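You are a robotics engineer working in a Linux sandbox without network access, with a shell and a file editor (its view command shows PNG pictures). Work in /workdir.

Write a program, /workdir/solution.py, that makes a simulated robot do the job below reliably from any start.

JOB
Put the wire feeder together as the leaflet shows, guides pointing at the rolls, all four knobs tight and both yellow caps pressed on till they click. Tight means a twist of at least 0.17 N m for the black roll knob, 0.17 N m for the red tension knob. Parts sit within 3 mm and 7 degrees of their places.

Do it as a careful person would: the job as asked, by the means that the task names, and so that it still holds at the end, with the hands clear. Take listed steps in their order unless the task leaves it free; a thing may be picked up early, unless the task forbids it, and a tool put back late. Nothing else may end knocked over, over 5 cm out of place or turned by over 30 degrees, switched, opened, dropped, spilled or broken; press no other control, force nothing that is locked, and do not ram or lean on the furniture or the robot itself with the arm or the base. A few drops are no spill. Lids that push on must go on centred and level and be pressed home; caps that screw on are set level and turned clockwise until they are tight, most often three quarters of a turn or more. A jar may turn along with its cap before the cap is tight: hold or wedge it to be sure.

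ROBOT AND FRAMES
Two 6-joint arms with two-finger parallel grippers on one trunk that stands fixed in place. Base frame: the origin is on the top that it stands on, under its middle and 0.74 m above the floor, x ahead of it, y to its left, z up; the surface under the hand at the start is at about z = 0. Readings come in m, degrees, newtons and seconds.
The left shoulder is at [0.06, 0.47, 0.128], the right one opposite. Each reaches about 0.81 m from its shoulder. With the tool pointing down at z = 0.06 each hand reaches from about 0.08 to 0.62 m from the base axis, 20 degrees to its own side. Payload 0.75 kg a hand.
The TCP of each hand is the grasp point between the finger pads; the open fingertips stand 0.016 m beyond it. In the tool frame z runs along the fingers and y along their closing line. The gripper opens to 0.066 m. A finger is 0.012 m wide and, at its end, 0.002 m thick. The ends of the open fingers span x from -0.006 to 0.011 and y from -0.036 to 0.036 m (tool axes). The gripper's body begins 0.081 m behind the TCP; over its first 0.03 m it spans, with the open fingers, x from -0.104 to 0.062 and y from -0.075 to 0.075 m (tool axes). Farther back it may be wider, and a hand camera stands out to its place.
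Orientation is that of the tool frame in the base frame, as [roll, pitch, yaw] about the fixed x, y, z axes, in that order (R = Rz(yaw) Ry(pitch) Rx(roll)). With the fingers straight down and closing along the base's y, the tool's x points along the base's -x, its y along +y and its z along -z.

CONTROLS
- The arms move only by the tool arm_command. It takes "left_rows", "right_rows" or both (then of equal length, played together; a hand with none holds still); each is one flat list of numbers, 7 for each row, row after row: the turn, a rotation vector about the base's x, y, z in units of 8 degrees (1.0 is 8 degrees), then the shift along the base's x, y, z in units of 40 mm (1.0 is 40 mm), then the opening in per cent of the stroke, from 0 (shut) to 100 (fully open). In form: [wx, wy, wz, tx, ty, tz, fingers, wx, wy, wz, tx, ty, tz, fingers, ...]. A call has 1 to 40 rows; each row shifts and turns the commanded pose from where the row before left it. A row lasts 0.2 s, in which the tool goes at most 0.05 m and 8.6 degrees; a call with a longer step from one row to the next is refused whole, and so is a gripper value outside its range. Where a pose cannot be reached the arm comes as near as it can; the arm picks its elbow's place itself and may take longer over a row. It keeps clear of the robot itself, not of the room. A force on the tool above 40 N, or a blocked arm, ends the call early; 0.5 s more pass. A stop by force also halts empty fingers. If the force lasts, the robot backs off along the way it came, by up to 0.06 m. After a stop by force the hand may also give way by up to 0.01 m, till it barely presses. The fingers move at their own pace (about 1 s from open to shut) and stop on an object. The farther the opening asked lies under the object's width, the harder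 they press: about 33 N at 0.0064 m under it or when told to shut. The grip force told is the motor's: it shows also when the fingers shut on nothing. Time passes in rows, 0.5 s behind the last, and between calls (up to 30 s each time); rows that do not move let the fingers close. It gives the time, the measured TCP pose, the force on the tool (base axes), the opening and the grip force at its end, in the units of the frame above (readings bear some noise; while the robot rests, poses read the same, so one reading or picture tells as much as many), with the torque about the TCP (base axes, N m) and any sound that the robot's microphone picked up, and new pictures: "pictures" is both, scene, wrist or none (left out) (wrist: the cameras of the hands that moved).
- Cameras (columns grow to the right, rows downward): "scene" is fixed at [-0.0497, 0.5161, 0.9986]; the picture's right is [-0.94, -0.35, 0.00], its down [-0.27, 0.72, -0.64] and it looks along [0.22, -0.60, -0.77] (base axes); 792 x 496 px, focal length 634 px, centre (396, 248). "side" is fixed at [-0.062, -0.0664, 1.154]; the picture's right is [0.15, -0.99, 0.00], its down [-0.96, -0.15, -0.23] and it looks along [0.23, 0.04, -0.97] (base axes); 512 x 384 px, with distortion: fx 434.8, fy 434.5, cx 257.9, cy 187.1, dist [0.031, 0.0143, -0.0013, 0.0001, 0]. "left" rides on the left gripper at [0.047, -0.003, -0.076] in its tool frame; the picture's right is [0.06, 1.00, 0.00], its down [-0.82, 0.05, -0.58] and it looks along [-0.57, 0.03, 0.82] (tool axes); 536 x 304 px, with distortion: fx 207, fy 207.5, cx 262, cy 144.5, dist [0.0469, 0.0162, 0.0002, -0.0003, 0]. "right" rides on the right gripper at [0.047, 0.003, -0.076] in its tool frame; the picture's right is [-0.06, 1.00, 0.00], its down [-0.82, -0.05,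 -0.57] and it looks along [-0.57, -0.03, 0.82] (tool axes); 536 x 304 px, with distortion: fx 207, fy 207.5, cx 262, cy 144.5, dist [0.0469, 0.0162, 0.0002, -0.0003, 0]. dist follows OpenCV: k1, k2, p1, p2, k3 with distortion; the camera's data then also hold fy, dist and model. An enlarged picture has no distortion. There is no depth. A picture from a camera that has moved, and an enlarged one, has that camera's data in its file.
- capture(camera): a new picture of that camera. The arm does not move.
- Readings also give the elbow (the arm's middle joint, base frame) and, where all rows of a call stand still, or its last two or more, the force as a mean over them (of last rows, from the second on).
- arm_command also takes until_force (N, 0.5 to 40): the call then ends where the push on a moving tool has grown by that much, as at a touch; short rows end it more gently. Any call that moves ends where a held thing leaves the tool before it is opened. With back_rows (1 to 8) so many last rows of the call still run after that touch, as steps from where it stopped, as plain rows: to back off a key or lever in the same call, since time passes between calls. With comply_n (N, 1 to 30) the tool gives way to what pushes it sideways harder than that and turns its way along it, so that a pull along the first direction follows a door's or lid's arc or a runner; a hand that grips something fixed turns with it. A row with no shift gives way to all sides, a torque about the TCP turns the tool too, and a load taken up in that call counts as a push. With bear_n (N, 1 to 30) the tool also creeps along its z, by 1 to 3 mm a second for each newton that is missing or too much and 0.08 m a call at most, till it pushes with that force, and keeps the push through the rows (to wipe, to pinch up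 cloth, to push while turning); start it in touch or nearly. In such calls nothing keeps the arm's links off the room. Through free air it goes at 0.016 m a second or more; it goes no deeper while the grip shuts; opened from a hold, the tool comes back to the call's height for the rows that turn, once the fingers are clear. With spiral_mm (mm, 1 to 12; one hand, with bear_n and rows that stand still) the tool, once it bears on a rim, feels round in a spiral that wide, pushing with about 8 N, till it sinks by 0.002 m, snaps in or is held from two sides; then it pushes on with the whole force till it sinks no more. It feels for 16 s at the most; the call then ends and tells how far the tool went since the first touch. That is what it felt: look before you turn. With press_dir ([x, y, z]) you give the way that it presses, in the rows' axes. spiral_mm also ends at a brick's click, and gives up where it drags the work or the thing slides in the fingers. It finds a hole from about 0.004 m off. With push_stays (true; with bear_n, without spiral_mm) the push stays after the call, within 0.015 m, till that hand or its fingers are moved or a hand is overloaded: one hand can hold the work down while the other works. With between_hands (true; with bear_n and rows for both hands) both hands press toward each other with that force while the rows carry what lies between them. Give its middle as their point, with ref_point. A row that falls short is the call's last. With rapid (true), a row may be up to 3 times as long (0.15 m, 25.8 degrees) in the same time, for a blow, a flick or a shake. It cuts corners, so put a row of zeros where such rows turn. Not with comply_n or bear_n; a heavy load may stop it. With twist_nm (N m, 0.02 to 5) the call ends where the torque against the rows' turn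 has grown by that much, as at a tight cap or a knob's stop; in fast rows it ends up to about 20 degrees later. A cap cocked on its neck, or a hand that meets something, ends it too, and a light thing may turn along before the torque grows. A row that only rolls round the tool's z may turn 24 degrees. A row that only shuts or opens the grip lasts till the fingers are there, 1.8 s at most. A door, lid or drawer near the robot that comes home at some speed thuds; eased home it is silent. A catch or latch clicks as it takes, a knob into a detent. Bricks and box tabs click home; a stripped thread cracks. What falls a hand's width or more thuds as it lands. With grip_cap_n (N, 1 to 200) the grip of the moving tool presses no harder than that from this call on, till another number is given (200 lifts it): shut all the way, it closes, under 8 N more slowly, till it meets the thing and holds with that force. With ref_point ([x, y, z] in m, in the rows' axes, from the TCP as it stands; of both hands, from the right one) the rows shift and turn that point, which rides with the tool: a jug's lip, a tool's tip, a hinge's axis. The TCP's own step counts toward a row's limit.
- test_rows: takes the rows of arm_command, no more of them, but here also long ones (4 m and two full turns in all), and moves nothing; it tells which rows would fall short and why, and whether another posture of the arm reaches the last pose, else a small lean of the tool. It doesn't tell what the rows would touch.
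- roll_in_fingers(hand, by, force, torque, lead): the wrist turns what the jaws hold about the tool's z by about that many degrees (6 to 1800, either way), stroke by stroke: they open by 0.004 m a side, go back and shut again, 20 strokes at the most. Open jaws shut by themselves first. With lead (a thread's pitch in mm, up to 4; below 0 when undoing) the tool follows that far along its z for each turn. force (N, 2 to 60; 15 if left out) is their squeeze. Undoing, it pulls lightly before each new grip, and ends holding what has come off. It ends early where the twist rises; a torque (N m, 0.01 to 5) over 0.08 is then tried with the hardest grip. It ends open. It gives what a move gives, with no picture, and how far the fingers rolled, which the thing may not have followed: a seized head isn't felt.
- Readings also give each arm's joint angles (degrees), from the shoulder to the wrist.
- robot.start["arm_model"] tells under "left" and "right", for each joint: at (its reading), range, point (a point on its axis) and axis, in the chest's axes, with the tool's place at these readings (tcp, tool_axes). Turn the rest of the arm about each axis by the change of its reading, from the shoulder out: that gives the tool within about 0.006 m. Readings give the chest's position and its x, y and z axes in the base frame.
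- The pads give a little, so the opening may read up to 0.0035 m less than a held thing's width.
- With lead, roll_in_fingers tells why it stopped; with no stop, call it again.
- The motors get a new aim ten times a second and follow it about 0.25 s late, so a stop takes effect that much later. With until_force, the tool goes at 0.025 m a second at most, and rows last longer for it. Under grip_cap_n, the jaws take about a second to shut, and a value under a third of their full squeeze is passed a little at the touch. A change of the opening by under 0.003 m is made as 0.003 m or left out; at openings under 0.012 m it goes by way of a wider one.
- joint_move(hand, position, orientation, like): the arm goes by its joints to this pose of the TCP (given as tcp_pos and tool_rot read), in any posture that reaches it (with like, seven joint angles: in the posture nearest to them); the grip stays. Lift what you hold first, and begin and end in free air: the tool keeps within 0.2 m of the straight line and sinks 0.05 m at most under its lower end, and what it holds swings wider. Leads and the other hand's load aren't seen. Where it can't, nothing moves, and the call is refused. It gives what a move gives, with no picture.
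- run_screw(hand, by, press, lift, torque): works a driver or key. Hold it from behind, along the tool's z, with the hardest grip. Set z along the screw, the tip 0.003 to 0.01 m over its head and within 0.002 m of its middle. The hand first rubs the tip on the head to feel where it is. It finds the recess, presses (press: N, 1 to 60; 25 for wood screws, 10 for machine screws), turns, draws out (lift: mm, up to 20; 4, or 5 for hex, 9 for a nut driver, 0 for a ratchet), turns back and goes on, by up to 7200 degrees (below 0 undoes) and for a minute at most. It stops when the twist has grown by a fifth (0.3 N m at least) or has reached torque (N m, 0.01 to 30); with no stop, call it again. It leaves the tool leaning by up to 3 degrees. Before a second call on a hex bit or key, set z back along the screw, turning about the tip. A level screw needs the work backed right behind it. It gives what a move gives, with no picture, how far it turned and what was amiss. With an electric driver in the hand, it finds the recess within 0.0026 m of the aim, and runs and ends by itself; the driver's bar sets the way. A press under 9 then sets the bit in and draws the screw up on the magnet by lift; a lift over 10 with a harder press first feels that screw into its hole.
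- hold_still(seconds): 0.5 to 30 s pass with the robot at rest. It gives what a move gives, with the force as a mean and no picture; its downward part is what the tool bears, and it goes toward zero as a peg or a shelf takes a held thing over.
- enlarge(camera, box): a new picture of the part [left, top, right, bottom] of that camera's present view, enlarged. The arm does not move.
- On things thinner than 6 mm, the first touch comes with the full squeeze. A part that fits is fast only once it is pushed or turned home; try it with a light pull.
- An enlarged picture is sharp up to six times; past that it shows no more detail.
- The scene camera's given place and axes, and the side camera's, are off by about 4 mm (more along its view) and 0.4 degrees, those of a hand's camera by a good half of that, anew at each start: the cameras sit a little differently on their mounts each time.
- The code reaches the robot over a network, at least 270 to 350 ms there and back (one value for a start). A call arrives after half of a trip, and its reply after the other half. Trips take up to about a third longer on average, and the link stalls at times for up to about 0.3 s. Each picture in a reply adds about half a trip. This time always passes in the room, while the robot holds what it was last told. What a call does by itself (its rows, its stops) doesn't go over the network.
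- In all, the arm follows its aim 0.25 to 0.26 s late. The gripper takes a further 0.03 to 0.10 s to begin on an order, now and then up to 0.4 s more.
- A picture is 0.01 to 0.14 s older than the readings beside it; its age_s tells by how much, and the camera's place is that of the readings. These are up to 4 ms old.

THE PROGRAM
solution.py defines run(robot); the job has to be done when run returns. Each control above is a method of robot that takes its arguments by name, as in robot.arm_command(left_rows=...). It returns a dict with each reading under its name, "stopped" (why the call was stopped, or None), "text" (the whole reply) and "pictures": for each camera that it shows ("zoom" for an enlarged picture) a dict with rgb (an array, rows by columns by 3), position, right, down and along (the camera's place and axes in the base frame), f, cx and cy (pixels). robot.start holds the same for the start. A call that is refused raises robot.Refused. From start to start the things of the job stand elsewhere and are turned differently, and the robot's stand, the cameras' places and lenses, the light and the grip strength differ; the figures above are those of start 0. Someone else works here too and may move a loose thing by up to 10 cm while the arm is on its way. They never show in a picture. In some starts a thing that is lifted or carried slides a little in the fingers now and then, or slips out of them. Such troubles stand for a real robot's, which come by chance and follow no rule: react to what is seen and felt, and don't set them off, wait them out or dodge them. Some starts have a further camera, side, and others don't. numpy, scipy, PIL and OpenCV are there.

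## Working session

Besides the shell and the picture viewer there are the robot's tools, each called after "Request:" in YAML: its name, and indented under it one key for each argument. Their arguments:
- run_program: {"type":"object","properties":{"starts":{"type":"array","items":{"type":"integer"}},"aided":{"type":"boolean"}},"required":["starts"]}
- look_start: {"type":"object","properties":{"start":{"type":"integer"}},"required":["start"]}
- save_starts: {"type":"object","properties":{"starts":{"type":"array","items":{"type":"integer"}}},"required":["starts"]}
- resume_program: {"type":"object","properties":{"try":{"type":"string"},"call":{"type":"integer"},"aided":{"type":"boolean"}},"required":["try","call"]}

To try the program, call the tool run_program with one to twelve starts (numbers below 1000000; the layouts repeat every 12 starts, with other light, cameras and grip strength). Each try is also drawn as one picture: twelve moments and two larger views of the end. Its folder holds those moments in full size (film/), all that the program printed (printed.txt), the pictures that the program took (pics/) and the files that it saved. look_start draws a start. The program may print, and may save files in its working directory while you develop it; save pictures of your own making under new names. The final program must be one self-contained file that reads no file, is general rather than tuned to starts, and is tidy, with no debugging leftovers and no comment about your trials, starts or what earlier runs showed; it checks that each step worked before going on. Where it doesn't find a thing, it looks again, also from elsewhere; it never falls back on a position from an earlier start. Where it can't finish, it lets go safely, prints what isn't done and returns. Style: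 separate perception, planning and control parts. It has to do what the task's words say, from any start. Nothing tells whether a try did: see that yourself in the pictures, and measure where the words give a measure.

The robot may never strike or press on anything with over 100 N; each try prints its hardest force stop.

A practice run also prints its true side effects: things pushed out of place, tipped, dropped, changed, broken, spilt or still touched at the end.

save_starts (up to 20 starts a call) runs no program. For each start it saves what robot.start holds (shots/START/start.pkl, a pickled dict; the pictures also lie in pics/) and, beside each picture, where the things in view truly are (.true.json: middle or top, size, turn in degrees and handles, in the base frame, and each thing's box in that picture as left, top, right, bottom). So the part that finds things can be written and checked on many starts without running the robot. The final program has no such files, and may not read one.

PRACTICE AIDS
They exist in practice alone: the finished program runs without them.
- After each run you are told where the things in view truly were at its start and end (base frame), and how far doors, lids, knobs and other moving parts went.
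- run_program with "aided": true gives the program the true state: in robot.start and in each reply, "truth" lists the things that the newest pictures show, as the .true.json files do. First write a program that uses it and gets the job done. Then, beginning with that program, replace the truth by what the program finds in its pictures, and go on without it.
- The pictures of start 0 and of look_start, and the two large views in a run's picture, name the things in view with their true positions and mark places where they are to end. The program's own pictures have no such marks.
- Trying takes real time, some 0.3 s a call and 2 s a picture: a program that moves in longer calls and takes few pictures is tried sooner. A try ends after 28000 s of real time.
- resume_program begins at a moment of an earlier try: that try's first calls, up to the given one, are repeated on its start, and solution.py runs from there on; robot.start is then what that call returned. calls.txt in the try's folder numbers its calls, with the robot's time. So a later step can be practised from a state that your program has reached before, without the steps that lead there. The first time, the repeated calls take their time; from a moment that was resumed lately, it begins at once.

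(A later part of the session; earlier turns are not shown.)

```bash
cd /workdir; ls; wc -l src/* solution.py; grep -n "def \|^class " src/65_handling.py src/70_job.py
```

```text
dev
mont.py
pics
runs
shots
solution.py
src
start0
tmp
    25 src/00_head.py
   232 src/10_geometry.py
   156 src/20_shapes.py
    42 src/25_hand.py
   223 src/30_fit.py
   100 src/35_colour.py
   152 src/38_spot.py
    89 src/40_calibration.py
   144 src/45_bench.py
    73 src/50_kinematics.py
   261 src/55_planner.py
   107 src/60_arm.py
   304 src/65_handling.py
   255 src/70_job.py
  2145 solution.py
  4308 total
src/65_handling.py:5:class Hand:
src/65_handling.py:8:    def __init__(self, robot, side, helper=None):
src/65_handling.py:20:    def tool(self):
src/65_handling.py:25:    def look(self):
src/65_handling.py:35:    def find_feeder(self):
src/65_handling.py:46:    def get_bearings(self, plate):
src/65_handling.py:69:    def survey(self):
src/65_handling.py:74:    def search(self, kinds, near=None, looks=12):
src/65_handling.py:88:    def move(self, path, pace=1.0, **options):
src/65_handling.py:94:    def check_hold(self):
src/65_handling.py:108:    def travel(self, posture, opening=None):
src/65_handling.py:116:    def go(self, pose, pace, **options):
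src/65_handling.py:126:    def rise(self, height):
src/65_handling.py:129:    def lower_to(self, pose, tolerance, last_leg):
src/65_handling.py:145:    def recover(self):
src/65_handling.py:159:    def persist(self, name, action, *arguments, tries=8):
src/65_handling.py:172:    def attempt(self, tool, kind):
src/65_handling.py:183:    def can_be_helped(self, part, step):
src/65_handling.py:188:    def get_help(self, part, step):
src/65_handling.py:202:    def pass_on(self, step, taker):
src/65_handling.py:209:    def choose(self, step):
src/65_handling.py:228:    def reach_for(self, step):
src/65_handling.py:246:    def pick_up(self, step):
src/65_handling.py:267:    def let_go(self, gap=5 * MM):
src/65_handling.py:275:    def set_down(self, taker=None):
src/65_handling.py:291:    def withdraw(self):
src/70_job.py:5:class Fitter:
src/70_job.py:10:    def __init__(self, hand):
src/70_job.py:15:    def open_steps(self):
src/70_job.py:20:    def off_seat(self, step):
src/70_job.py:26:    def is_down(self, step):
src/70_job.py:30:    def bear(self, *push, **options):
src/70_job.py:34:    def sink(self, step):
src/70_job.py:43:    def feel_in(self, step, stage):
src/70_job.py:53:    def insert(self, step):
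src/70_job.py:61:            def over_seat(height):
src/70_job.py:82:    def clicked(self):
src/70_job.py:87:    def press_home(self):
src/70_job.py:95:    def place(self, step):
src/70_job.py:110:    def over_knob(self, step):
src/70_job.py:115:    def centre_on_knob(self, step, tolerance, rise=0.0):
src/70_job.py:121:    def regrip_knob(self, step, roll, force):
src/70_job.py:132:    def tighten(self, step):
src/70_job.py:148:    def screw_down(self, step):
src/70_job.py:172:    def sits_right(self, step, seen):
src/70_job.py:176:    def unseat(self, step, seen):
src/70_job.py:188:    def inspect(self, step):
src/70_job.py:199:    def confirm(self, steps):
src/70_job.py:209:    def take_stock(self, step):
src/70_job.py:218:    def carry_out(self, step):
src/70_job.py:233:    def assemble(self):
src/70_job.py:245:def run(robot):
```

```bash
cd /workdir; cat src/65_handling.py
```

```text
# =============================================================================
# Control: looking, fetching and putting down
# =============================================================================

class Hand:
    """A hand with its camera: it checks each move, and knows what it holds. A helper passes it what it can't get at."""

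    def __init__(self, robot, side, helper=None):
        self.arm, self.helper = Arm(robot, side), helper
        pictures = robot.start['pictures']
        self.first_shot = (pictures[side], self.arm.angles, self.arm.opening)
        self.view = View(pictures[side])
        self.fixed_views = [View(pictures[name]) for name in ('scene', 'side') if name in pictures]
        self.calibration = Calibration(self.arm.chain, inverse(self.arm.chain.pose(self.arm.angles)) @ self.view.pose)
        self.bench = Bench(self.calibration)
        self.planner = Planner(self.bench)
        self.held = self.grasp = self.lost_at = None
        self.times_helped = Counter()

    def tool(self):
        return self.calibration.tool(self.arm.angles)

    # ---- looking

    def look(self):
        """Takes a picture with the hand camera and learns from it about the held part or the loose ones."""
        picture = self.arm.picture()
        self.view = self.bench.take_in(picture, self.arm.angles, self.arm.opening, self.held)
        if self.held:
            self.bench.see_held(picture, self.arm.opening, self.held)
        else:
            self.bench.scan(self.view)
        return self.view

    def find_feeder(self):
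        """The rough pose of the feeder's plate, looked for from more places if need be."""
        views = [*self.fixed_views, self.view]
        for posture in self.planner.lookouts():
            plate = find_plate(views)
            if plate is not None:
                return plate
            self.travel(posture)
            views.append(View(self.arm.picture()))
        raise Setback('the feeder is nowhere to be seen')

    def get_bearings(self, plate):
        """Looks at the plate, whose pose is roughly known, to learn the arm's errors; notes the leaflets and parts in view."""
        arm, bench, shots = self.arm, self.bench, []
        self.calibration.begin(plate)
        print('  plate', self.calibration.plate()[:3, 3] / MM, heading(self.calibration.plate()[:3, 0]) / DEG)  #D
        for pose in self.planner.bearings():
            posture = self.planner.posture(pose)
            if posture is not None:
                self.travel(posture, FULL_OPENING)
                shots.append((arm.picture(), arm.angles, arm.opening))
                self.calibration.see_fingers(View(shots[-1][0]), arm.opening)
                self.view = bench.take_in(*shots[-1], least_support=0.6)
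        for least_support in (0.5, 0.42):
            views = [bench.take_in(*shot, least_support=least_support) for shot in shots]
            if all(view.shows_plate for view in views):
                break
        if sum(view.shows_plate for view in views) < 3:
            raise Setback('the feeder is not where it seemed to be')
        own_views = [*views, bench.take_in(*self.first_shot, least_support=1.0)]
        bench.leaflets = find_leaflets(own_views + self.fixed_views, [1.0] * len(own_views) + [0.3] * len(self.fixed_views))
        for self.view in views:
            bench.scan(self.view)

    def survey(self):
        self.helper.withdraw()
        self.get_bearings(self.find_feeder())
        self.search(self.bench.missing())

    def search(self, kinds, near=None, looks=12):
        """Looks over the table, or around a given place, until no part of these kinds is missing."""
        interest = 1.0 / (1 + 10 * self.bench.times_seen) if near is None else np.exp(-np.linalg.norm(TABLE_GRID - near, axis=1) / 0.06)
        interest = interest * self.bench.open_table()
        viewpoints = self.planner.viewpoints()
        for _ in range(looks):
            if not set(kinds) & set(self.bench.missing()):
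                return
            print('  search', [k.name for k in self.bench.missing()])  #D
            self.travel(self.planner.best_viewpoint(self.view, viewpoints, interest, self.arm.angles), FULL_OPENING)
            interest = interest * (1 - 0.9 * self.bench.table_in(self.look()))

    # ---- moving

    def move(self, path, pace=1.0, **options):
        stopped = self.arm.follow(path, pace, **options)
        self.check_hold()
        if stopped:
            raise Setback(stopped)

    def check_hold(self):
        """Makes sure that the held part is still between the fingers as it was taken."""
        if not self.held or (self.arm.grips(self.grasp.width) and not self.arm.stopped):
            return
        self.arm.shut()
        if self.arm.grips(self.grasp.width):
            return
        self.bench.upset.add(self.held.kind)
        if self.arm.opening > 2 * MM:
            self.grasp.width, self.grasp.firm = self.arm.opening + MM, False
            raise Setback('the part has shifted in the fingers')
        self.held, self.lost_at = None, self.tool()[:3, 3] * (1, 1, 0)
        raise Setback('the part has slipped out of the fingers')

    def travel(self, posture, opening=None):
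        """Goes to a posture over whatever is in the way, the fingers taking a new opening as it goes."""
        if posture is None:
            raise Setback('a pose is out of reach')
        if opening:
            self.arm.set_opening(opening)
        self.move(self.planner.route(self.arm.angles, posture, max(opening or 0, self.arm.opening), self.held)[0])

    def go(self, pose, pace, **options):
        """A short, straight move; gives how far the tool ends from the pose."""
        posture = self.calibration.angles_for(pose, self.arm.angles)
        if posture is None:
            raise Setback('a pose is out of reach')
        self.move([posture], pace, **options)
        miss = step_between(pose, self.tool())  #D
        print(f"   t={self.arm.reply['t']} miss", miss[:3] / DEG, miss[3:] / MM, 'F', self.arm.reading('ft_force'))  #D
        return self.tool()[:3, 3] - pose[:3, 3]

    def rise(self, height):
        self.go(self.planner.above(self.tool(), height), 0.4)

    def lower_to(self, pose, tolerance, last_leg):
        """Comes down to a pose in stages, each making up for where the soft joints left the one before."""
        for again in range(3):
            if again:
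                self.go(self.planner.above(pose, last_leg + 20 * MM), 0.4)
            if np.hypot(*self.go(self.planner.above(pose, last_leg), 0.25)[:2]) > 3.5 * MM:
                self.go(self.planner.above(pose, last_leg - 3 * MM), 0.12)
            miss = self.go(pose, 0.12, until_force=20)
            if miss[2] > 2 * MM and self.arm.load < 9:
                miss = self.go(pose, 0.12, until_force=20)
            if miss[2] > 4 * MM and self.arm.load > 9:
                raise Setback('something is in the way')
            if np.hypot(*miss[:2]) < tolerance and miss[2] < 5 * MM:
                break
        return miss

    def recover(self):
        """After a setback: draws the hand up and takes a fresh look."""
        if not self.held:
            self.arm.open(self.arm.opening + 10 * MM * (self.arm.aperture == 0))
        if self.tool()[2, 3] < 0.14:
            try:
                self.rise(50 * MM)
            except Setback:
                toward_the_open = unit(self.calibration.plate()[:3, 3] + 0.2 * Z - self.tool()[:3, 3])
                self.go(shifted(self.tool(), 50 * MM * toward_the_open), 0.4)
        if not self.held:
            self.arm.open(FULL_OPENING)
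        self.look()

    def persist(self, name, action, *arguments, tries=8):
        """Tries an action until it goes through without a setback."""
        for again in range(tries):
            try:
                if again:
                    self.recover()
                return action(*arguments)
            except Setback as setback:
                print(f'{name}: {setback}')
                print('  SETBACK at call', len(self.arm.robot.log) - 1)  #D
        raise Setback(f'{name} went wrong too often')

    @contextmanager
    def attempt(self, tool, kind):
        """If what is tried with a part at a pose of the tool goes wrong, that pose is shunned, and the part may have tipped."""
        try:
            yield
        except Setback:
            self.planner.shunned.append(tool)
            self.bench.upset.add(kind)
            raise

    # ---- fetching

    def can_be_helped(self, part, step):
        """Whether the part lies on the helper's side, and the helper hasn't failed with it time and again."""
        return (self.helper is not None and self.times_helped[step] < 2
                and min((self, self.helper), key=lambda hand: np.linalg.norm(hand.arm.chain.shoulder - part.middle)) is self.helper)

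    def get_help(self, part, step):
        """Stands back while the helper moves a part to where this hand can take it."""
        print('  HELP', part.middle / MM, 'call', len(self.arm.robot.log) - 1)  #D
        helper = self.helper
        self.times_helped[step] += 1
        self.withdraw()
        helper.bench.learn_from(self.bench)
        self.lost_at = helper.lost_at = part.middle * (1, 1, 0)
        try:
            helper.persist('finding the feeder', helper.get_bearings, self.calibration.plate(), tries=2)
            self.lost_at = helper.persist(step, helper.pass_on, step, self.planner, tries=4)
        finally:
            helper.withdraw()

    def pass_on(self, step, taker):
        """Moves a part for the step to where another arm, given by its planner, can take it; gives that place."""
        if not self.held:
            self.pick_up(step)
        self.set_down(taker)
        return self.tool()[:3, 3] * (1, 1, 0)

    def choose(self, step):
        """The part that is best to take for a step, and the grasp for it; one that lies on the feeder comes first."""
        for looks in (10, 20):
            near, self.lost_at = self.lost_at, None
            self.search([step.kind], near, looks)
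            grasps = {part: self.planner.grasp_for(part, step, self.arm.angles) for part in self.bench.parts_of(step.kind)}
            costs = {part: grasp.cost - 100 * (part.level > 10 * MM) if grasp else np.inf for part, grasp in grasps.items()}
            for part in sorted(costs, key=costs.get):
                passed = costs[part] > Planner.AWKWARD and self.can_be_helped(part, step)
                if grasps[part] and not passed:
                    return part, grasps[part]
                print('  NO GRASP', part.middle / MM, tilt_of(part.pose) / DEG, costs[part])  #D
                self.bench.loose.remove(part)
                if passed:
                    self.get_help(part, step)
                    return self.choose(step)
        self.bench.upset.add(step.kind)
        raise Setback('no such part was found where the hand can take it')

    def reach_for(self, step):
        """Brings the hand over a part for the step and measures it anew: gives the part, and the grasp for it."""
        for _ in range(6):
            part, grasp = self.choose(step)
            self.travel(grasp.hover, grasp.opening)
            planned_at, part.distance = part.pose, np.inf
            self.look()
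            seen_at = min((part.pose @ spin for spin in part.kind.spins), key=lambda pose: np.linalg.norm(pose - planned_at))
            if part.distance == np.inf:
                print('  GONE' if part not in self.bench.loose else '  UNSEEN')  #D
                self.lost_at = planned_at[:3, 3] * (1, 1, 0)
                self.planner.shunned.append(grasp.tool)
                self.bench.loose = [other for other in self.bench.loose if other is not part]
            elif np.abs(step_between(planned_at, seen_at) * (0.05, 0.05, 0.05, 1, 1, 1)).max() < 6 * MM:
                grasp.tool = seen_at @ inverse(planned_at) @ grasp.tool
                return part, grasp
        raise Setback('the part does not stay where it was seen')

    def pick_up(self, step):
        """Takes hold of a part for the step and lifts it."""
        part, grasp = self.reach_for(step)
        print('  grasp', grasp.tool[:3, 3] / MM, 'lean', round(180 - tilt_of(grasp.tool) / DEG), 'q', grasp.hover / DEG, 'open', grasp.opening / MM, 'cost', round(grasp.cost, 2))  #D
        with self.attempt(grasp.tool, part.kind):
            miss = self.lower_to(grasp.tool, 2.5 * MM, 22 * MM)
            if max(np.hypot(*miss[:2]), miss[2]) > 5 * MM:
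                raise Setback('the fingers did not get down beside the part')
            self.arm.shut()
            print('   width', self.arm.opening / MM, self.arm.reading('grip_force'))  #D
            if not self.arm.grips(grasp.width):
                raise Setback('the fingers did not close on the part')
        aside = self.planner.way_out(part)
        self.bench.loose.remove(part)
        self.held, self.grasp = Part(part.kind, shifted(grasp.hold, (inverse(self.tool()) @ grasp.tool)[:3, 3] * (1, 0, 1))), grasp
        if aside is not None:
            print('  ASIDE', aside / MM)  #D
            self.go(shifted(self.tool(), aside + 3 * MM * Z), 0.12)
        self.rise(self.planner.HOVER)
        self.look()

    def let_go(self, gap=5 * MM):
        """Opens the fingers a little, draws them up without brushing the part, and looks down on it."""
        holding, self.held = self.tool(), None
        self.arm.open(self.arm.opening + MM + 2 * gap)
        self.go(self.planner.above(holding, 55 * MM), 0.35)
        self.arm.open(FULL_OPENING)
        self.look()

    def set_down(self, taker=None):
        """Stands the held part on a free spot of the table, for its own arm or another to take."""
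        spot = self.planner.set_down(self.held, self.grasp.width, self.arm.angles, taker or self.planner)
        if spot is None:
            raise Setback('there is no free spot to set the part down')
        print('  set down at', spot[:3, 3] / MM, tilt_of(spot) / DEG)  #D
        with self.attempt(spot @ inverse(self.held.pose), self.held.kind):
            self.travel(self.planner.posture(self.planner.above(spot @ inverse(self.held.pose), self.planner.HOVER)))
            self.look()
            self.lower_to(shifted(spot @ inverse(self.held.pose), 4 * MM * Z), 6 * MM, 15 * MM)
        self.arm.bear(4, 5)
        place = (self.tool() @ self.held.pose)[:3, 3]
        print('   down', (place - spot[:3, 3]) / MM)  #D
        self.bench.loose.append(Part(self.held.kind, shifted(spot, (place - spot[:3, 3]) * (1, 1, 0))))
        self.let_go(10 * MM)

    def withdraw(self):
        """Puts down what it still holds, if need be right where it is, and parks high over the table."""
        if self.held:
            with suppress(Setback):
                self.set_down()
        with suppress(Setback):
            if self.held:
                self.arm.bear(4, 30)
            if self.arm.aperture == 0:
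                self.let_go()
            if self.tool()[2, 3] < 0.18:
                self.travel(self.planner.posture(self.planner.above(self.tool(), 0.2 - self.tool()[2, 3])), FULL_OPENING)
        with suppress(Setback):
            self.travel(self.planner.parking(), FULL_OPENING)
```

```bash
cd /workdir; cat src/45_bench.py; grep -n "turned_by_bore" -A22 src/38_spot.py src/30_fit.py src/35_colour.py | head -120
```

```text
# =============================================================================
# Perception: what stands on the bench
# =============================================================================

class Bench:
    """What is known of the things on the table; it learns from each picture of the hand camera."""

    def __init__(self, calibration):
        self.calibration = calibration
        self.leaflets = []
        self.loose = []
        self.fitted = []
        self.upset = set()
        self.times_seen = np.zeros(len(TABLE_GRID))
        self.times_bare = np.zeros(len(TABLE_GRID))

    def learn_from(self, other):
        """Takes over what the other hand knows of the bench, but for the loose parts, which each hand has to see itself."""
        self.leaflets, self.fitted, self.upset, self.loose = other.leaflets, other.fitted, other.upset, []
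        self.times_seen, self.times_bare = other.times_seen, other.times_bare

    def seat(self, step):
        return self.calibration.plate() @ step.seat

    def solids(self, but=None):
        """Everything that is in the way of the hand or of the view, as (shape, pose)."""
        fixed = [(PLATE, self.calibration.plate()), (TRUNK, frame()), (ARM_BASE, frame(self.calibration.chain.shoulder * (1, 1, 0)))]
        return (fixed + [(LEAFLET, pose) for pose in self.leaflets]
                + [(step.kind.shape, self.seat(step)) for step in self.fitted if step is not but]
                + [(part.kind.shape, part.pose) for part in self.loose if part is not but])

    def screens(self, view, but=None, margin=1.5 * MM):
        return [(shape, inverse(view.pose) @ pose, margin) for shape, pose in self.solids(but)]

    def needed(self):
        return [step.kind for step in LEAFLET_STEPS if step not in self.fitted]

    def parts_of(self, kind):
        """The likeliest loose parts of a kind, no more of them than the job still needs."""
        return sorted((part for part in self.loose if part.kind is kind), key=lambda part: -part.likeness)[:self.needed().count(kind)]

    def missing(self):
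        """The kinds of which fewer parts are known than the job still needs."""
        return [kind for kind in dict.fromkeys(self.needed()) if len(self.parts_of(kind)) < self.needed().count(kind)]

    def take_in(self, picture, angles, opening, held=None, least_support=0.44):
        """Turns a picture of the hand camera into a view with its true pose, learning from the plate in it."""
        calibration, view = self.calibration, View(picture)
        view.leave_out(finger_shapes(opening), calibration.mount())
        view.pose = calibration.tool(angles) @ calibration.mount()
        screens = self.screens(view)[1:]
        if held:
            screens.append((held.kind.shape, inverse(calibration.mount()) @ held.pose, 4 * MM))
        view.shows_plate = calibration.see_plate(view, angles, screens, least_support)
        view.pose = calibration.tool(angles) @ calibration.mount()
        view.marks = Colours(view).marks
        return view

    def see_held(self, picture, opening, held):
        """Measures how a part sits in the fingers, where it may slide along the pads and turn between them."""
        mount, view = self.calibration.mount(), View(picture)
        yaw = 0.01 if not held.kind.period else 3 if held.kind is ROLL else 0.4
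        doubt = about_point(scatter((0.4, 4, yaw), (2, 0.3, 2)), held.pose[:3, 3] - PINCH)
        fit = locate(view, held.kind.shape, inverse(mount) @ held.pose, in_axes(doubt, mount[:3, :3].T),
                     [(finger_shapes(opening), inverse(mount), 0.3 * MM)], 30)
        moved = step_between(held.pose, mount @ fit.pose)  #D
        print('   held', round(fit.support, 2), fit.count, moved[:3] / DEG, moved[3:] / MM)  #D
        held.pose = mount @ fit.pose

    def see_seated(self, view, step):
        """The part that should be on a step's seat as a view shows it, or None if the view can't tell."""
        kind, to_camera, screens = step.kind, inverse(view.pose), self.screens(view, step, 0)
        expected = to_camera @ self.seat(step)
        if np.linalg.norm(expected[:3, 3]) > 0.22 or len(EdgeSet(view, kind.shape, expected, screens)) < 90:
            return None
        doubt = in_axes(scatter((2, 2, 3 if kind.period else 0.01), (0.7, 0.7, 3)), to_camera[:3, :3])
        fit = locate(view, kind.shape, expected, doubt, screens)
        for amiss in [frame((step.rest or step.entry) * Z)] + [upright((0, 0, 0), np.pi)] * (kind.period > np.pi):
            other = locate(view, kind.shape, expected @ amiss, doubt, screens)
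            if other.support > fit.support + 0.08 and other.count > 0.7 * fit.count:
                fit = other
        part = Part(kind, view.pose @ fit.pose, support=fit.support)
        middle = carry(self.seat(step), kind.shape.middle)
        patch = Patch(view, view.marks[kind.colour], middle, kind.shape.radius, PLATE_HEIGHT, self.solids(but=step))
        part.share, part.contrast = patch.judge(kind, part.pose)
        found = step_between(self.seat(step), part.pose)  #D
        print('   seated', step, '|', round(fit.support, 2), fit.count, found[:3] / DEG, found[3:] / MM, round(part.share, 2), round(part.contrast, 2))  #D
        return part

    def table_in(self, view):
        """How well a view shows each point of the table's grid (0 to 1)."""
        eye, points = view.pose[:3, 3], TABLE_GRID + 5 * MM * Z
        shown = view.shows(view.pixels_of_base(points), 12)
        shown[shown] = ~hidden_by(self.solids(), eye, points[shown], 3 * MM)
        return shown * ramp(np.linalg.norm(points - eye, axis=1), 0.45, 0.3)

    def open_table(self):
        """Which points of the table's grid lie clear of everything known."""
        return np.min([shape.clearance(carry(inverse(pose), TABLE_GRID + 5 * MM * Z)) for shape, pose in self.solids()], axis=0) > 0

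    def bare_table(self):
        """Which points of the table's grid lie well inside what was seen to be bare table."""
        doubtful = TABLE_GRID[self.times_bare <= 0.6 * self.times_seen + 0.1]
        inside = (np.abs(TABLE_GRID - TABLE_GRID.mean(axis=0)) < np.ptp(TABLE_GRID, axis=0) / 2 - 0.04)[:, :2].all(axis=1)
        return inside & (cKDTree(doubtful).query(TABLE_GRID)[0] > 0.032)

    def rests(self, kind):
        return kind.rests if kind in self.upset else kind.rests[:1]

    def _see_again(self, view, mark, part):
        """Measures a loose part anew where a view shows it better than any before, and forgets it if it isn't there."""
        ahead, solids = carry(inverse(view.pose), part.middle), self.solids(but=part)
        if np.linalg.norm(ahead) > 0.42 or unit(ahead)[2] < 0.55:
            return
        patch = Patch(view, mark, part.middle, part.kind.shape.radius, part.level, solids)
        seen = Part(part.kind, part.pose, patch.distance, *patch.judge(part.kind, part.pose))
        better = seen.sharpness > 1.1 * part.sharpness
        if seen.share > 0.45 and (better or seen.contrast < 0.25):
            found = match_part(view, mark, part.kind, np.r_[part.middle[:2], part.level], self.rests(part.kind), solids, part.pose)
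            print('   again', part.kind.name, *np.round([found.distance, found.share, found.contrast, found.support], 2), (found.middle - part.middle) / MM)  #D
            if (found.likeness > 0.95 and found.support > 0.3) or (found.contrast > 0.15 and found.support > 0.6):
                vars(part).update(vars(found))
            elif seen.share > 0.65:
                print('   FORGET', part.kind.name, part.middle / MM)  #D
                self.loose.remove(part)

    def scan(self, view):
        """Brings the list of loose parts up to date with what a view shows."""
        eye, marks, shown = view.pose[:3, 3], view.marks, self.table_in(view)
        self.times_seen += shown
        self.times_bare += shown * view.values(marks['wood'], TABLE_GRID)
        for part in list(self.loose):
            self._see_again(view, marks[part.kind.colour], part)

        def covers(part, other):
            return hidden_by([(part.kind.shape, part.pose)], eye, 2 * other.middle[None] - eye, 0)[0]

        wanted = {kind: self.rests(kind) for kind in self.needed()}
        spotted = spot_parts(view, marks, wanted, self.solids(), self.calibration.plate())
        for part in sorted(spotted, key=lambda part: -part.likeness - 4 * part.kind.shape.radius):
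            if (part.share > 0.7 and part.likeness > 1.08 and part.support > 0.37
                    and not any(covers(part, other) or covers(other, part) for other in self.loose)):
                print('   NEW', part.kind.name, *np.round([part.distance, part.share, part.contrast, part.support], 2), part.middle / MM, round(tilt_of(part.pose) / DEG))  #D
                self.loose.append(part)
src/38_spot.py:92:def turned_by_bore(view, part, last_pose):
src/38_spot.py-93-    """A knob's or cap's pose, end over end if need be: only the dark bore tells one end from the other."""
src/38_spot.py-94-    eye, angles = view.pose[:3, 3], np.arange(0, 360, 20)[:, None] * DEG
src/38_spot.py-95-    poses = (part.pose, part.pose @ turned_about(frame(), part.kind.shape.middle, turn(X * np.pi)))
src/38_spot.py-96-    bore_shows, bore_hidden = sorted(poses, key=lambda pose: carry(inverse(pose), eye)[2])
src/38_spot.py-97-    if last_pose is not None and unit(carry(inverse(bore_shows), eye))[2] > -0.25:
src/38_spot.py-98-        return max(poses, key=lambda pose: pose[:3, 2] @ last_pose[:3, 2])
src/38_spot.py-99-    ring = np.cos(angles) * X + np.sin(angles) * Y
src/38_spot.py-100-    inner, outer = (np.median(view.values(view.image.sum(axis=2), carry(bore_shows, radius * ring))) for radius in (2 * MM, 6 * MM))
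src/38_spot.py-101-    return bore_shows if inner < 0.73 * outer else bore_hidden
src/38_spot.py-102-
src/38_spot.py-103-
src/38_spot.py-104-def match_part(view, mark, kind, place, rests, solids, last_pose=None):
src/38_spot.py-105-    """The part of a kind that best explains the view near a place on a level top.
src/38_spot.py-106-
src/38_spot.py-107-    Poses are proposed by the colour and by where the part was last seen; its edges then settle them.
src/38_spot.py-108-    """
src/38_spot.py-109-    reach = max(12 * MM, 0.4 * kind.shape.radius)
src/38_spot.py-110-    patch = Patch(view, mark, place + kind.shape.middle[2] * Z, kind.shape.radius + reach, place[2], solids)
src/38_spot.py-111-    tries = [patch.slide(kind, upright(place, yaw) @ rest, reach) for rest in rests
src/38_spot.py-112-             for yaw in np.arange(0, 2 * np.pi if tilt_of(rest) > 0.3 else kind.period or 0.1, 15.001 * DEG)]
src/38_spot.py-113-    tries.sort(key=lambda entry: -entry[0])
src/38_spot.py-114-    found = [Part(kind, tries[0][1], patch.distance, *patch.judge(kind, tries[0][1]))]
--
src/38_spot.py:128:        best.pose = turned_by_bore(view, best, last_pose)
src/38_spot.py-129-    return best
src/38_spot.py-130-
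src/38_spot.py-131-
src/38_spot.py-132-def spot_parts(view, marks, wanted, solids, plate):
src/38_spot.py-133-    """Possible parts in the patches of colour that no known solid explains; wanted maps kinds to their rests."""
src/38_spot.py-134-    eye, found = view.pose[:3, 3], []
src/38_spot.py-135-    pixels = np.dstack(np.meshgrid(*(np.arange(1.5, length, 4) for length in view.size)))
src/38_spot.py-136-    tops = view.on_level(pixels, PLATE_HEIGHT + 3.5 * MM)
src/38_spot.py-137-    on_plate = (np.abs(carry(inverse(plate), tops) - PLATE_TOP.mean(axis=0)) < np.ptp(PLATE_TOP, axis=0) / 2)[:, :2].all(axis=1)
src/38_spot.py-138-    points = np.where(on_plate[:, None], tops, view.on_level(pixels, 3.5 * MM))
src/38_spot.py-139-    plain = ~hidden_by(solids, eye, points, 3 * MM) & (np.linalg.norm(points - eye, axis=1) < 0.45)
src/38_spot.py-140-    plain, on_plate = (cv2.resize(np.float32(flags.reshape(pixels.shape[:2])), tuple(view.size)) > 0.5 for flags in (plain, on_plate))
src/38_spot.py-141-    for kind, rests in wanted.items():
src/38_spot.py-142-        blobs = np.uint8((cv2.GaussianBlur(marks[kind.colour], (0, 0), 1.2) > 0.4) & plain & view.free)
src/38_spot.py-143-        _, _, sizes, middles = cv2.connectedComponentsWithStats(blobs)
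src/38_spot.py-144-        for count, pixel in zip(sizes[1:, cv2.CC_STAT_AREA], middles[1:]):
src/38_spot.py-145-            level = PLATE_HEIGHT * on_plate[int(pixel[1]), int(pixel[0])]
src/38_spot.py-146-            middle = view.on_level(pixel, level + kind.shape.middle[2])[0]
src/38_spot.py-147-            ahead = carry(inverse(view.pose), middle)
src/38_spot.py-148-            area = count * ahead[2] ** 3 / np.linalg.norm(ahead) / view.focal.prod()
src/38_spot.py-149-            on_table = (np.abs(middle - TABLE_GRID.mean(axis=0)) < np.ptp(TABLE_GRID, axis=0) / 2)[:2].all()
src/38_spot.py-150-            if on_table and 0.2 < area / kind.shape.radius ** 2 < 4.5:
```

```bash
cd /workdir; cat src/55_planner.py
```

```text
# =============================================================================
# Planning: grasps, routes and places to look from
# =============================================================================

@dataclass
class Grasp:
    """A way to take hold of a part: the tool's pose, and the part's pose in the tool once it is held."""
    tool: np.ndarray
    hold: np.ndarray
    width: float
    firm: bool
    opening: float = FULL_OPENING
    hover: np.ndarray = None
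    cost: float = 0.0


class Planner:
    """Chooses poses and ways for the hand that it can reach and that touch nothing."""

    REACH = 0.592
    HOVER = 42 * MM
    PITCHES = np.array([0, 12, 22, 32, 42, 48, 54]) * DEG
    ROLLS = np.array([0, 10, 18]) * DEG
    DETOUR, AWKWARD = 3.0, 10.0

    def __init__(self, bench):
        self.bench, self.calibration, self.chain = bench, bench.calibration, bench.calibration.chain
        self.shunned = []

    def posture(self, pose):
        """The joint readings for a true pose of the tool, or None where it has no comfortable ones."""
        wrist = self.chain.wrist(pose)
        if not 0.12 < np.linalg.norm(wrist) < self.REACH or TRUNK.clearance(self.chain.shoulder + wrist[None]) < 65 * MM:
            return None
        angles = self.calibration.angles_for(pose, self.chain.elbow_up(pose))
        if angles is None or angles[4] < 12 * DEG or abs(angles[3]) > 100 * DEG:
            return None
        return angles if (np.abs(self.chain.limits - angles[:, None]).min() > 4 * DEG
                          and (np.clip(angles, *self.chain.limits.T) == angles).all()) else None

    def above(self, pose, rise):
        """The pose raised, and drawn toward the shoulder where it would be out of reach."""
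        wrist = self.chain.wrist(pose) + rise * Z
        farthest = np.sqrt((self.REACH - MM) ** 2 - wrist[2] ** 2)
        return shifted(pose, rise * Z - wrist * (1, 1, 0) * max(0.0, 1 - farthest / np.hypot(*wrist[:2])))

    @staticmethod
    def clearance(points, solids):
        """The least distance of points from solids, up to 30 mm."""
        least = 30 * MM
        for shape, pose in solids:
            local = carry(inverse(pose), points)
            near = local[np.linalg.norm(local - shape.middle, axis=1) < shape.radius + least]
            if len(near):
                least = min(least, shape.clearance(near).min())
        return least

    def route(self, start, goal, opening, held=None):
        """Postures that lead to the goal over everything in the way, no higher than need be, and the room they have to spare."""
        points, solids = hand_points(opening), self.bench.solids()
        if held:
            points = np.r_[points, carry(held.pose, held.kind.shape.points)]

        def room(pose):
            placed = carry(pose, points)
            return min(self.clearance(placed, solids), placed[:, 2].min() - 25 * MM)

        ends = [self.calibration.tool(angles) for angles in (start, goal)]
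        room_at_ends = np.array([room(pose) for pose in ends])

        def spare(pose):
            away = np.linalg.norm([pose[:3, 3] - end[:3, 3] for end in ends], axis=1)
            return room(pose) - min(22 * MM, (room_at_ends - 3 * MM + 0.2 * away).min())

        options = []
        for height in (0, 0.09, 0.12, 0.15, 0.19, 0.25, 0.32):
            vias = [self.posture(self.above(pose, height - pose[2, 3])) for pose in ends if pose[2, 3] < height]
            if any(via is None for via in vias):
                continue
            path = [*vias, goal]
            samples = np.concatenate([np.linspace(a, b, 3 + int(np.abs((b - a) * (1, 1, 1, 0.5, 0.5, 0.25)).max() / 0.04))
                                      for a, b in zip([start, *path], path)])
            options.append((path, min(spare(self.calibration.tool(angles)) for angles in samples)))
            if options[-1][1] >= 0:
                break
        if options[-1][1] < 0: print('   ROUTE TIGHT', [round(o[1] / MM) for o in options])  #D
        return max(options, key=lambda option: option[1])

    def pinches(self, part, firm, pitch, roll):
        """The grasps of a part for which the tool leans this much from the vertical."""
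        for spin, (point, closing, width) in itertools.product(part.kind.spins, part.kind.grips if firm else part.kind.spare_grips):
            pose = part.pose @ spin
            point, closing = carry(pose, point), pose[:3, :3] @ closing
            if abs(closing[2]) > 0.14:
                continue
            sides = (closing, -closing) if part.kind.period > np.pi else (closing,)
            for across, lean in itertools.product(sides, {(r, p, 0.0) for r in (-roll, roll) for p in (-pitch, pitch)}):
                down = unit(across[2] * across - Z)
                axes = np.column_stack([np.cross(across, down), across, down]) @ turn(lean)
                tool = frame(point - axes @ PINCH, axes)
                too_deep = max(0.0, 1.5 * MM - carry(tool, hand_points(width + 16 * MM))[:, 2].min()) / -axes[2, 2]
                if too_deep < 5.5 * MM:
                    tool = shifted(tool, -too_deep * axes[:, 2])
                    yield Grasp(tool, inverse(tool) @ turned_about(pose, point, turn_onto(across, axes[:, 1])), width, firm)

    def failures_near(self, tool):
        return sum(np.linalg.norm(step_between(tool, pose) * (0.04, 0.04, 0.04, 1, 1, 1)) < 25 * MM for pose in self.shunned)

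    def _weigh(self, grasp, solids, angles):
        """Sets a grasp's opening, hover posture and cost; tells whether it can be done."""
        hover_pose = self.above(grasp.tool, self.HOVER)
        grasp.hover = self.posture(hover_pose)
        if grasp.hover is None or abs(grasp.hover[5]) > 160 * DEG or self.posture(grasp.tool) is None:
            return False
        way_down = [nudged(grasp.tool, share * step_between(grasp.tool, hover_pose)) for share in (0, 0.4)]
        rooms = []
        for gap in (12 * MM, 8 * MM, 5 * MM, 3.5 * MM):
            opening = min(grasp.width + 2 * gap, FULL_OPENING)
            points = np.concatenate([carry(pose, hand_points(opening)) for pose in way_down])
            rooms.append((min(self.clearance(points, solids), 2 * gap), opening))
            if rooms[-1][0] > min(gap, 2 * gap - 8 * MM):
                break
        room, grasp.opening = max(rooms)
        cramped = 10 * np.exp(-room / (5 * MM)) if room > 0 else 10 - 4 * room / MM
        folded = 9 * max(0.0, grasp.hover[2] - 144 * DEG)
        grasp.cost = cramped + folded + 0.15 * abs(grasp.hover[5] - angles[5]) + 1.5 * self.failures_near(grasp.tool)
        return room > -3 * MM

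    def way_out(self, part):
        """The level shift that takes a part clear of what it touches before it is lifted, or None if it stands free."""
        solids = self.bench.solids(but=part)
        points = np.concatenate([carry(part.pose, part.kind.shape.points) + rise * Z for rise in (2 * MM, 12 * MM, 22 * MM)])
        if part.level > 10 * MM or self.clearance(points, solids) > 3 * MM:
            return None
        return max((turn(Z * way) @ X * 9 * MM for way in np.arange(0, 360, 30) * DEG), key=lambda shift: self.clearance(points + shift, solids))

    def placement(self, step, hold, angles):
        """The best way to bring a held part to its seat: (cost, turn of the part on the seat), or None."""
        pinch = carry(inverse(hold), PINCH)
        if tilt_of(FINGERS_DOWN @ hold) > 15 * DEG or np.linalg.norm(pinch[:2] - np.array(step.leading) * MM) > 12 * MM:
            return None
        out_of_view = carry(hold, step.kind.shape.points)[:, 0].max() > 45 * MM
        points, solids, options = hand_points(step.kind.grips[0][2] + 10 * MM), self.bench.solids(), []
        for spin in step.kind.spins[::1 if step.kind.period else 3]:
            tool = self.bench.seat(step) @ spin @ inverse(hold)
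            posture = self.posture(tool)
            if posture is not None and abs(posture[5]) < 160 * DEG:
                room = self.clearance(carry(tool, points) + (step.rest + 2 * MM) * Z, solids)
                if room > 0:
                    options.append((4 * np.exp(-room / (2 * MM)) + 0.15 * abs(posture[5] - angles[5]) + 1.5 * out_of_view, spin))
        return min(options, key=lambda option: option[0], default=None)

    @staticmethod
    def best_rest(kind, hold, width):
        """The most upright way in which a part held like this can be laid on the table."""
        heights = carry(inverse(hold), hand_points(width + 20 * MM)) @ kind.spun_rests[:, 2, :3].T + kind.spun_rests[:, 2, 3]
        return kind.spun_rests[np.argmax(np.minimum(heights.min(axis=0), -4 * MM))]

    def grasp_for(self, part, step, angles):
        """The best grasp of a part, or None. One that can't take it straight to its seat has the cost of a detour."""
        def least_cost(firm, pitch, roll):
            return 3 * pitch + 12 * roll + (0 if firm and np.hypot(pitch, roll) < 15 * DEG else self.DETOUR)

        solids, best = self.bench.solids(but=part), None
        for way in sorted(itertools.product((True, False), self.PITCHES, self.ROLLS), key=lambda way: least_cost(*way)):
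            for grasp in self.pinches(part, *way):
                rest = self.best_rest(part.kind, grasp.hold, grasp.width)
                cost = least_cost(*way) + 2 * self.DETOUR * tilt_of(rest)
                if (best and cost >= best.cost) or not self._weigh(grasp, solids, angles):
                    continue
                grasp.cost += cost
                if cost < self.DETOUR and not (best and grasp.cost >= best.cost):
                    placement = self.placement(step, grasp.hold, grasp.hover)
                    grasp.cost += min(placement[0], 0.9 * self.DETOUR) if placement else self.DETOUR
                if not best or grasp.cost < best.cost:
                    best = grasp
            if best and best.cost <= least_cost(*way):
                break
        return best

    def can_right(self, part):
        """Whether a part that isn't upright can be taken with ease, and so that it can be put down more upright."""
        solids = self.bench.solids()
        return any(tilt_of(self.best_rest(part.kind, grasp.hold, grasp.width)) < tilt_of(part.pose) - 30 * DEG
                   and self._weigh(grasp, solids, np.zeros(6)) and grasp.cost < 1.5
                   for firm in (True, False) for pitch in self.PITCHES for grasp in self.pinches(part, firm, pitch, 0.0))

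    def free_spots(self, kind, near, taker):
        """Spots of the table with room for a part and within easy reach of this arm and the taker's, the best first."""
        spots = TABLE_GRID[self.bench.bare_table()]
        room = np.min([shape.clearance(carry(inverse(pose), spots + 5 * MM * Z)) for shape, pose in self.bench.solids()], axis=0)
        merit = np.minimum(room - kind.shape.radius, 45 * MM) - 0.05 * np.linalg.norm(spots - near, axis=1)
        for chain in (self.chain, taker.chain):
            merit -= np.maximum(np.abs(np.linalg.norm((spots - chain.shoulder)[:, :2], axis=1) - 0.36) - 0.15, 0)
        merit -= np.maximum(0.19 - np.linalg.norm(spots, axis=1), 0)
        return spots[np.argsort(-merit)[:180:3]]

    def set_down(self, held, width, angles, taker):
        """A pose for a held part on a free spot of the table, upright or such that the taker can right it; or None."""
        solids, points = self.bench.solids(), hand_points(min(width + 24 * MM, FULL_OPENING))
        rest = self.best_rest(held.kind, held.pose, width)
        for spot in self.free_spots(held.kind, self.calibration.tool(angles)[:3, 3], taker):
            options = []
            for yaw in np.arange(0, 360, 30) * DEG:
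                pose = upright(spot, yaw) @ rest
                tool = pose @ inverse(held.pose)
                hover = self.posture(self.above(tool, self.HOVER))
                if (hover is not None and not self.failures_near(tool) and self.posture(tool) is not None
                        and self.clearance(np.r_[carry(tool, points), carry(pose, held.kind.shape.points)], solids) > 20 * MM):
                    options.append((abs(hover[5] - angles[5]) + abs(hover[3]), pose, hover))
            for _, pose, hover in sorted(options, key=lambda option: option[0]):
                if ((tilt_of(pose) < 15 * DEG or taker.can_right(Part(held.kind, pose)))
                        and self.route(angles, hover, width, held)[1] > -5 * MM):
                    return pose
        return None

    def parking(self):
        """The posture in which the arm waits, high up and out of the other's way."""
        return self.posture(upright((0.3, self.chain.shoulder[1], 0.28), np.pi) @ FINGERS_DOWN)

    def lookouts(self):
        """Postures high over the table, from which to look for the feeder."""
        return [self.posture(upright((0.25, y, 0.25), np.pi) @ FINGERS_DOWN) for y in (-0.25, -0.08, -0.45, -0.25)]

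    def bearings(self):
        """Poses of the tool from which to look at the plate, each reckoned from what is known of it by then."""
        for shift, askew in (((-0.06, 0, 0.2), 0), ((-0.02, -0.1, 0.17), -24), ((0, -0.07, 0.09), 5),
                             ((-0.03, 0.06, 0.16), 23), ((0, 0.05, 0.085), 5)):
            plate = self.calibration.plate()[:3, 3]
            place = self.above(frame(plate + shift) @ FINGERS_DOWN, 0)[:3, 3]
            yield upright(place, heading(place - plate) + askew * DEG) @ FINGERS_DOWN

    def inspections(self, step, angles):
        """Postures from which to look down on a step's seat, the nearest first."""
        place = self.bench.seat(step)[:3, 3] + 85 * MM * Z
        postures = (self.posture(upright(place, yaw) @ FINGERS_DOWN) for yaw in np.arange(45, 360, 90) * DEG)
        return sorted((posture for posture in postures if posture is not None), key=lambda posture: abs(posture[5] - angles[5]))

    def viewpoints(self):
        """Poses of the tool from which to look over the table."""
        foot, inward = self.chain.shoulder * (1, 1, 0), -np.sign(self.chain.shoulder[1]) * Z
        return [upright(foot + turn(inward * way) @ (out, 0, 0.19), yaw) @ FINGERS_DOWN
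                for out in (0.2, 0.3, 0.4, 0.5) for way in np.arange(0, 111, 15) * DEG for yaw in np.arange(0, 360, 45) * DEG]

    def best_viewpoint(self, view, viewpoints, interest, angles):
        """Takes from a list the viewpoint that shows most of the table's points of interest, and gives its posture."""
        points, solids, mount = hand_points(FULL_OPENING), self.bench.solids(), self.calibration.mount()
        here = self.calibration.tool(angles)

        def gain(pose):
            grid = carry(inverse(pose @ mount), TABLE_GRID)
            effort = np.abs(step_between(here, pose)) @ (0.1, 0.1, 0.1, 1, 1, 1)
            return (interest * view.shows(view.pixels(grid), 12) * ramp(np.linalg.norm(grid, axis=1), 0.5, 0.3)).sum() / (2 + effort)

        viewpoints.sort(key=gain)
        while viewpoints:
            pose = viewpoints.pop()
            posture = self.posture(pose)
            if posture is not None and self.clearance(carry(pose, points), solids) >= 30 * MM:
                return posture
        return None
```

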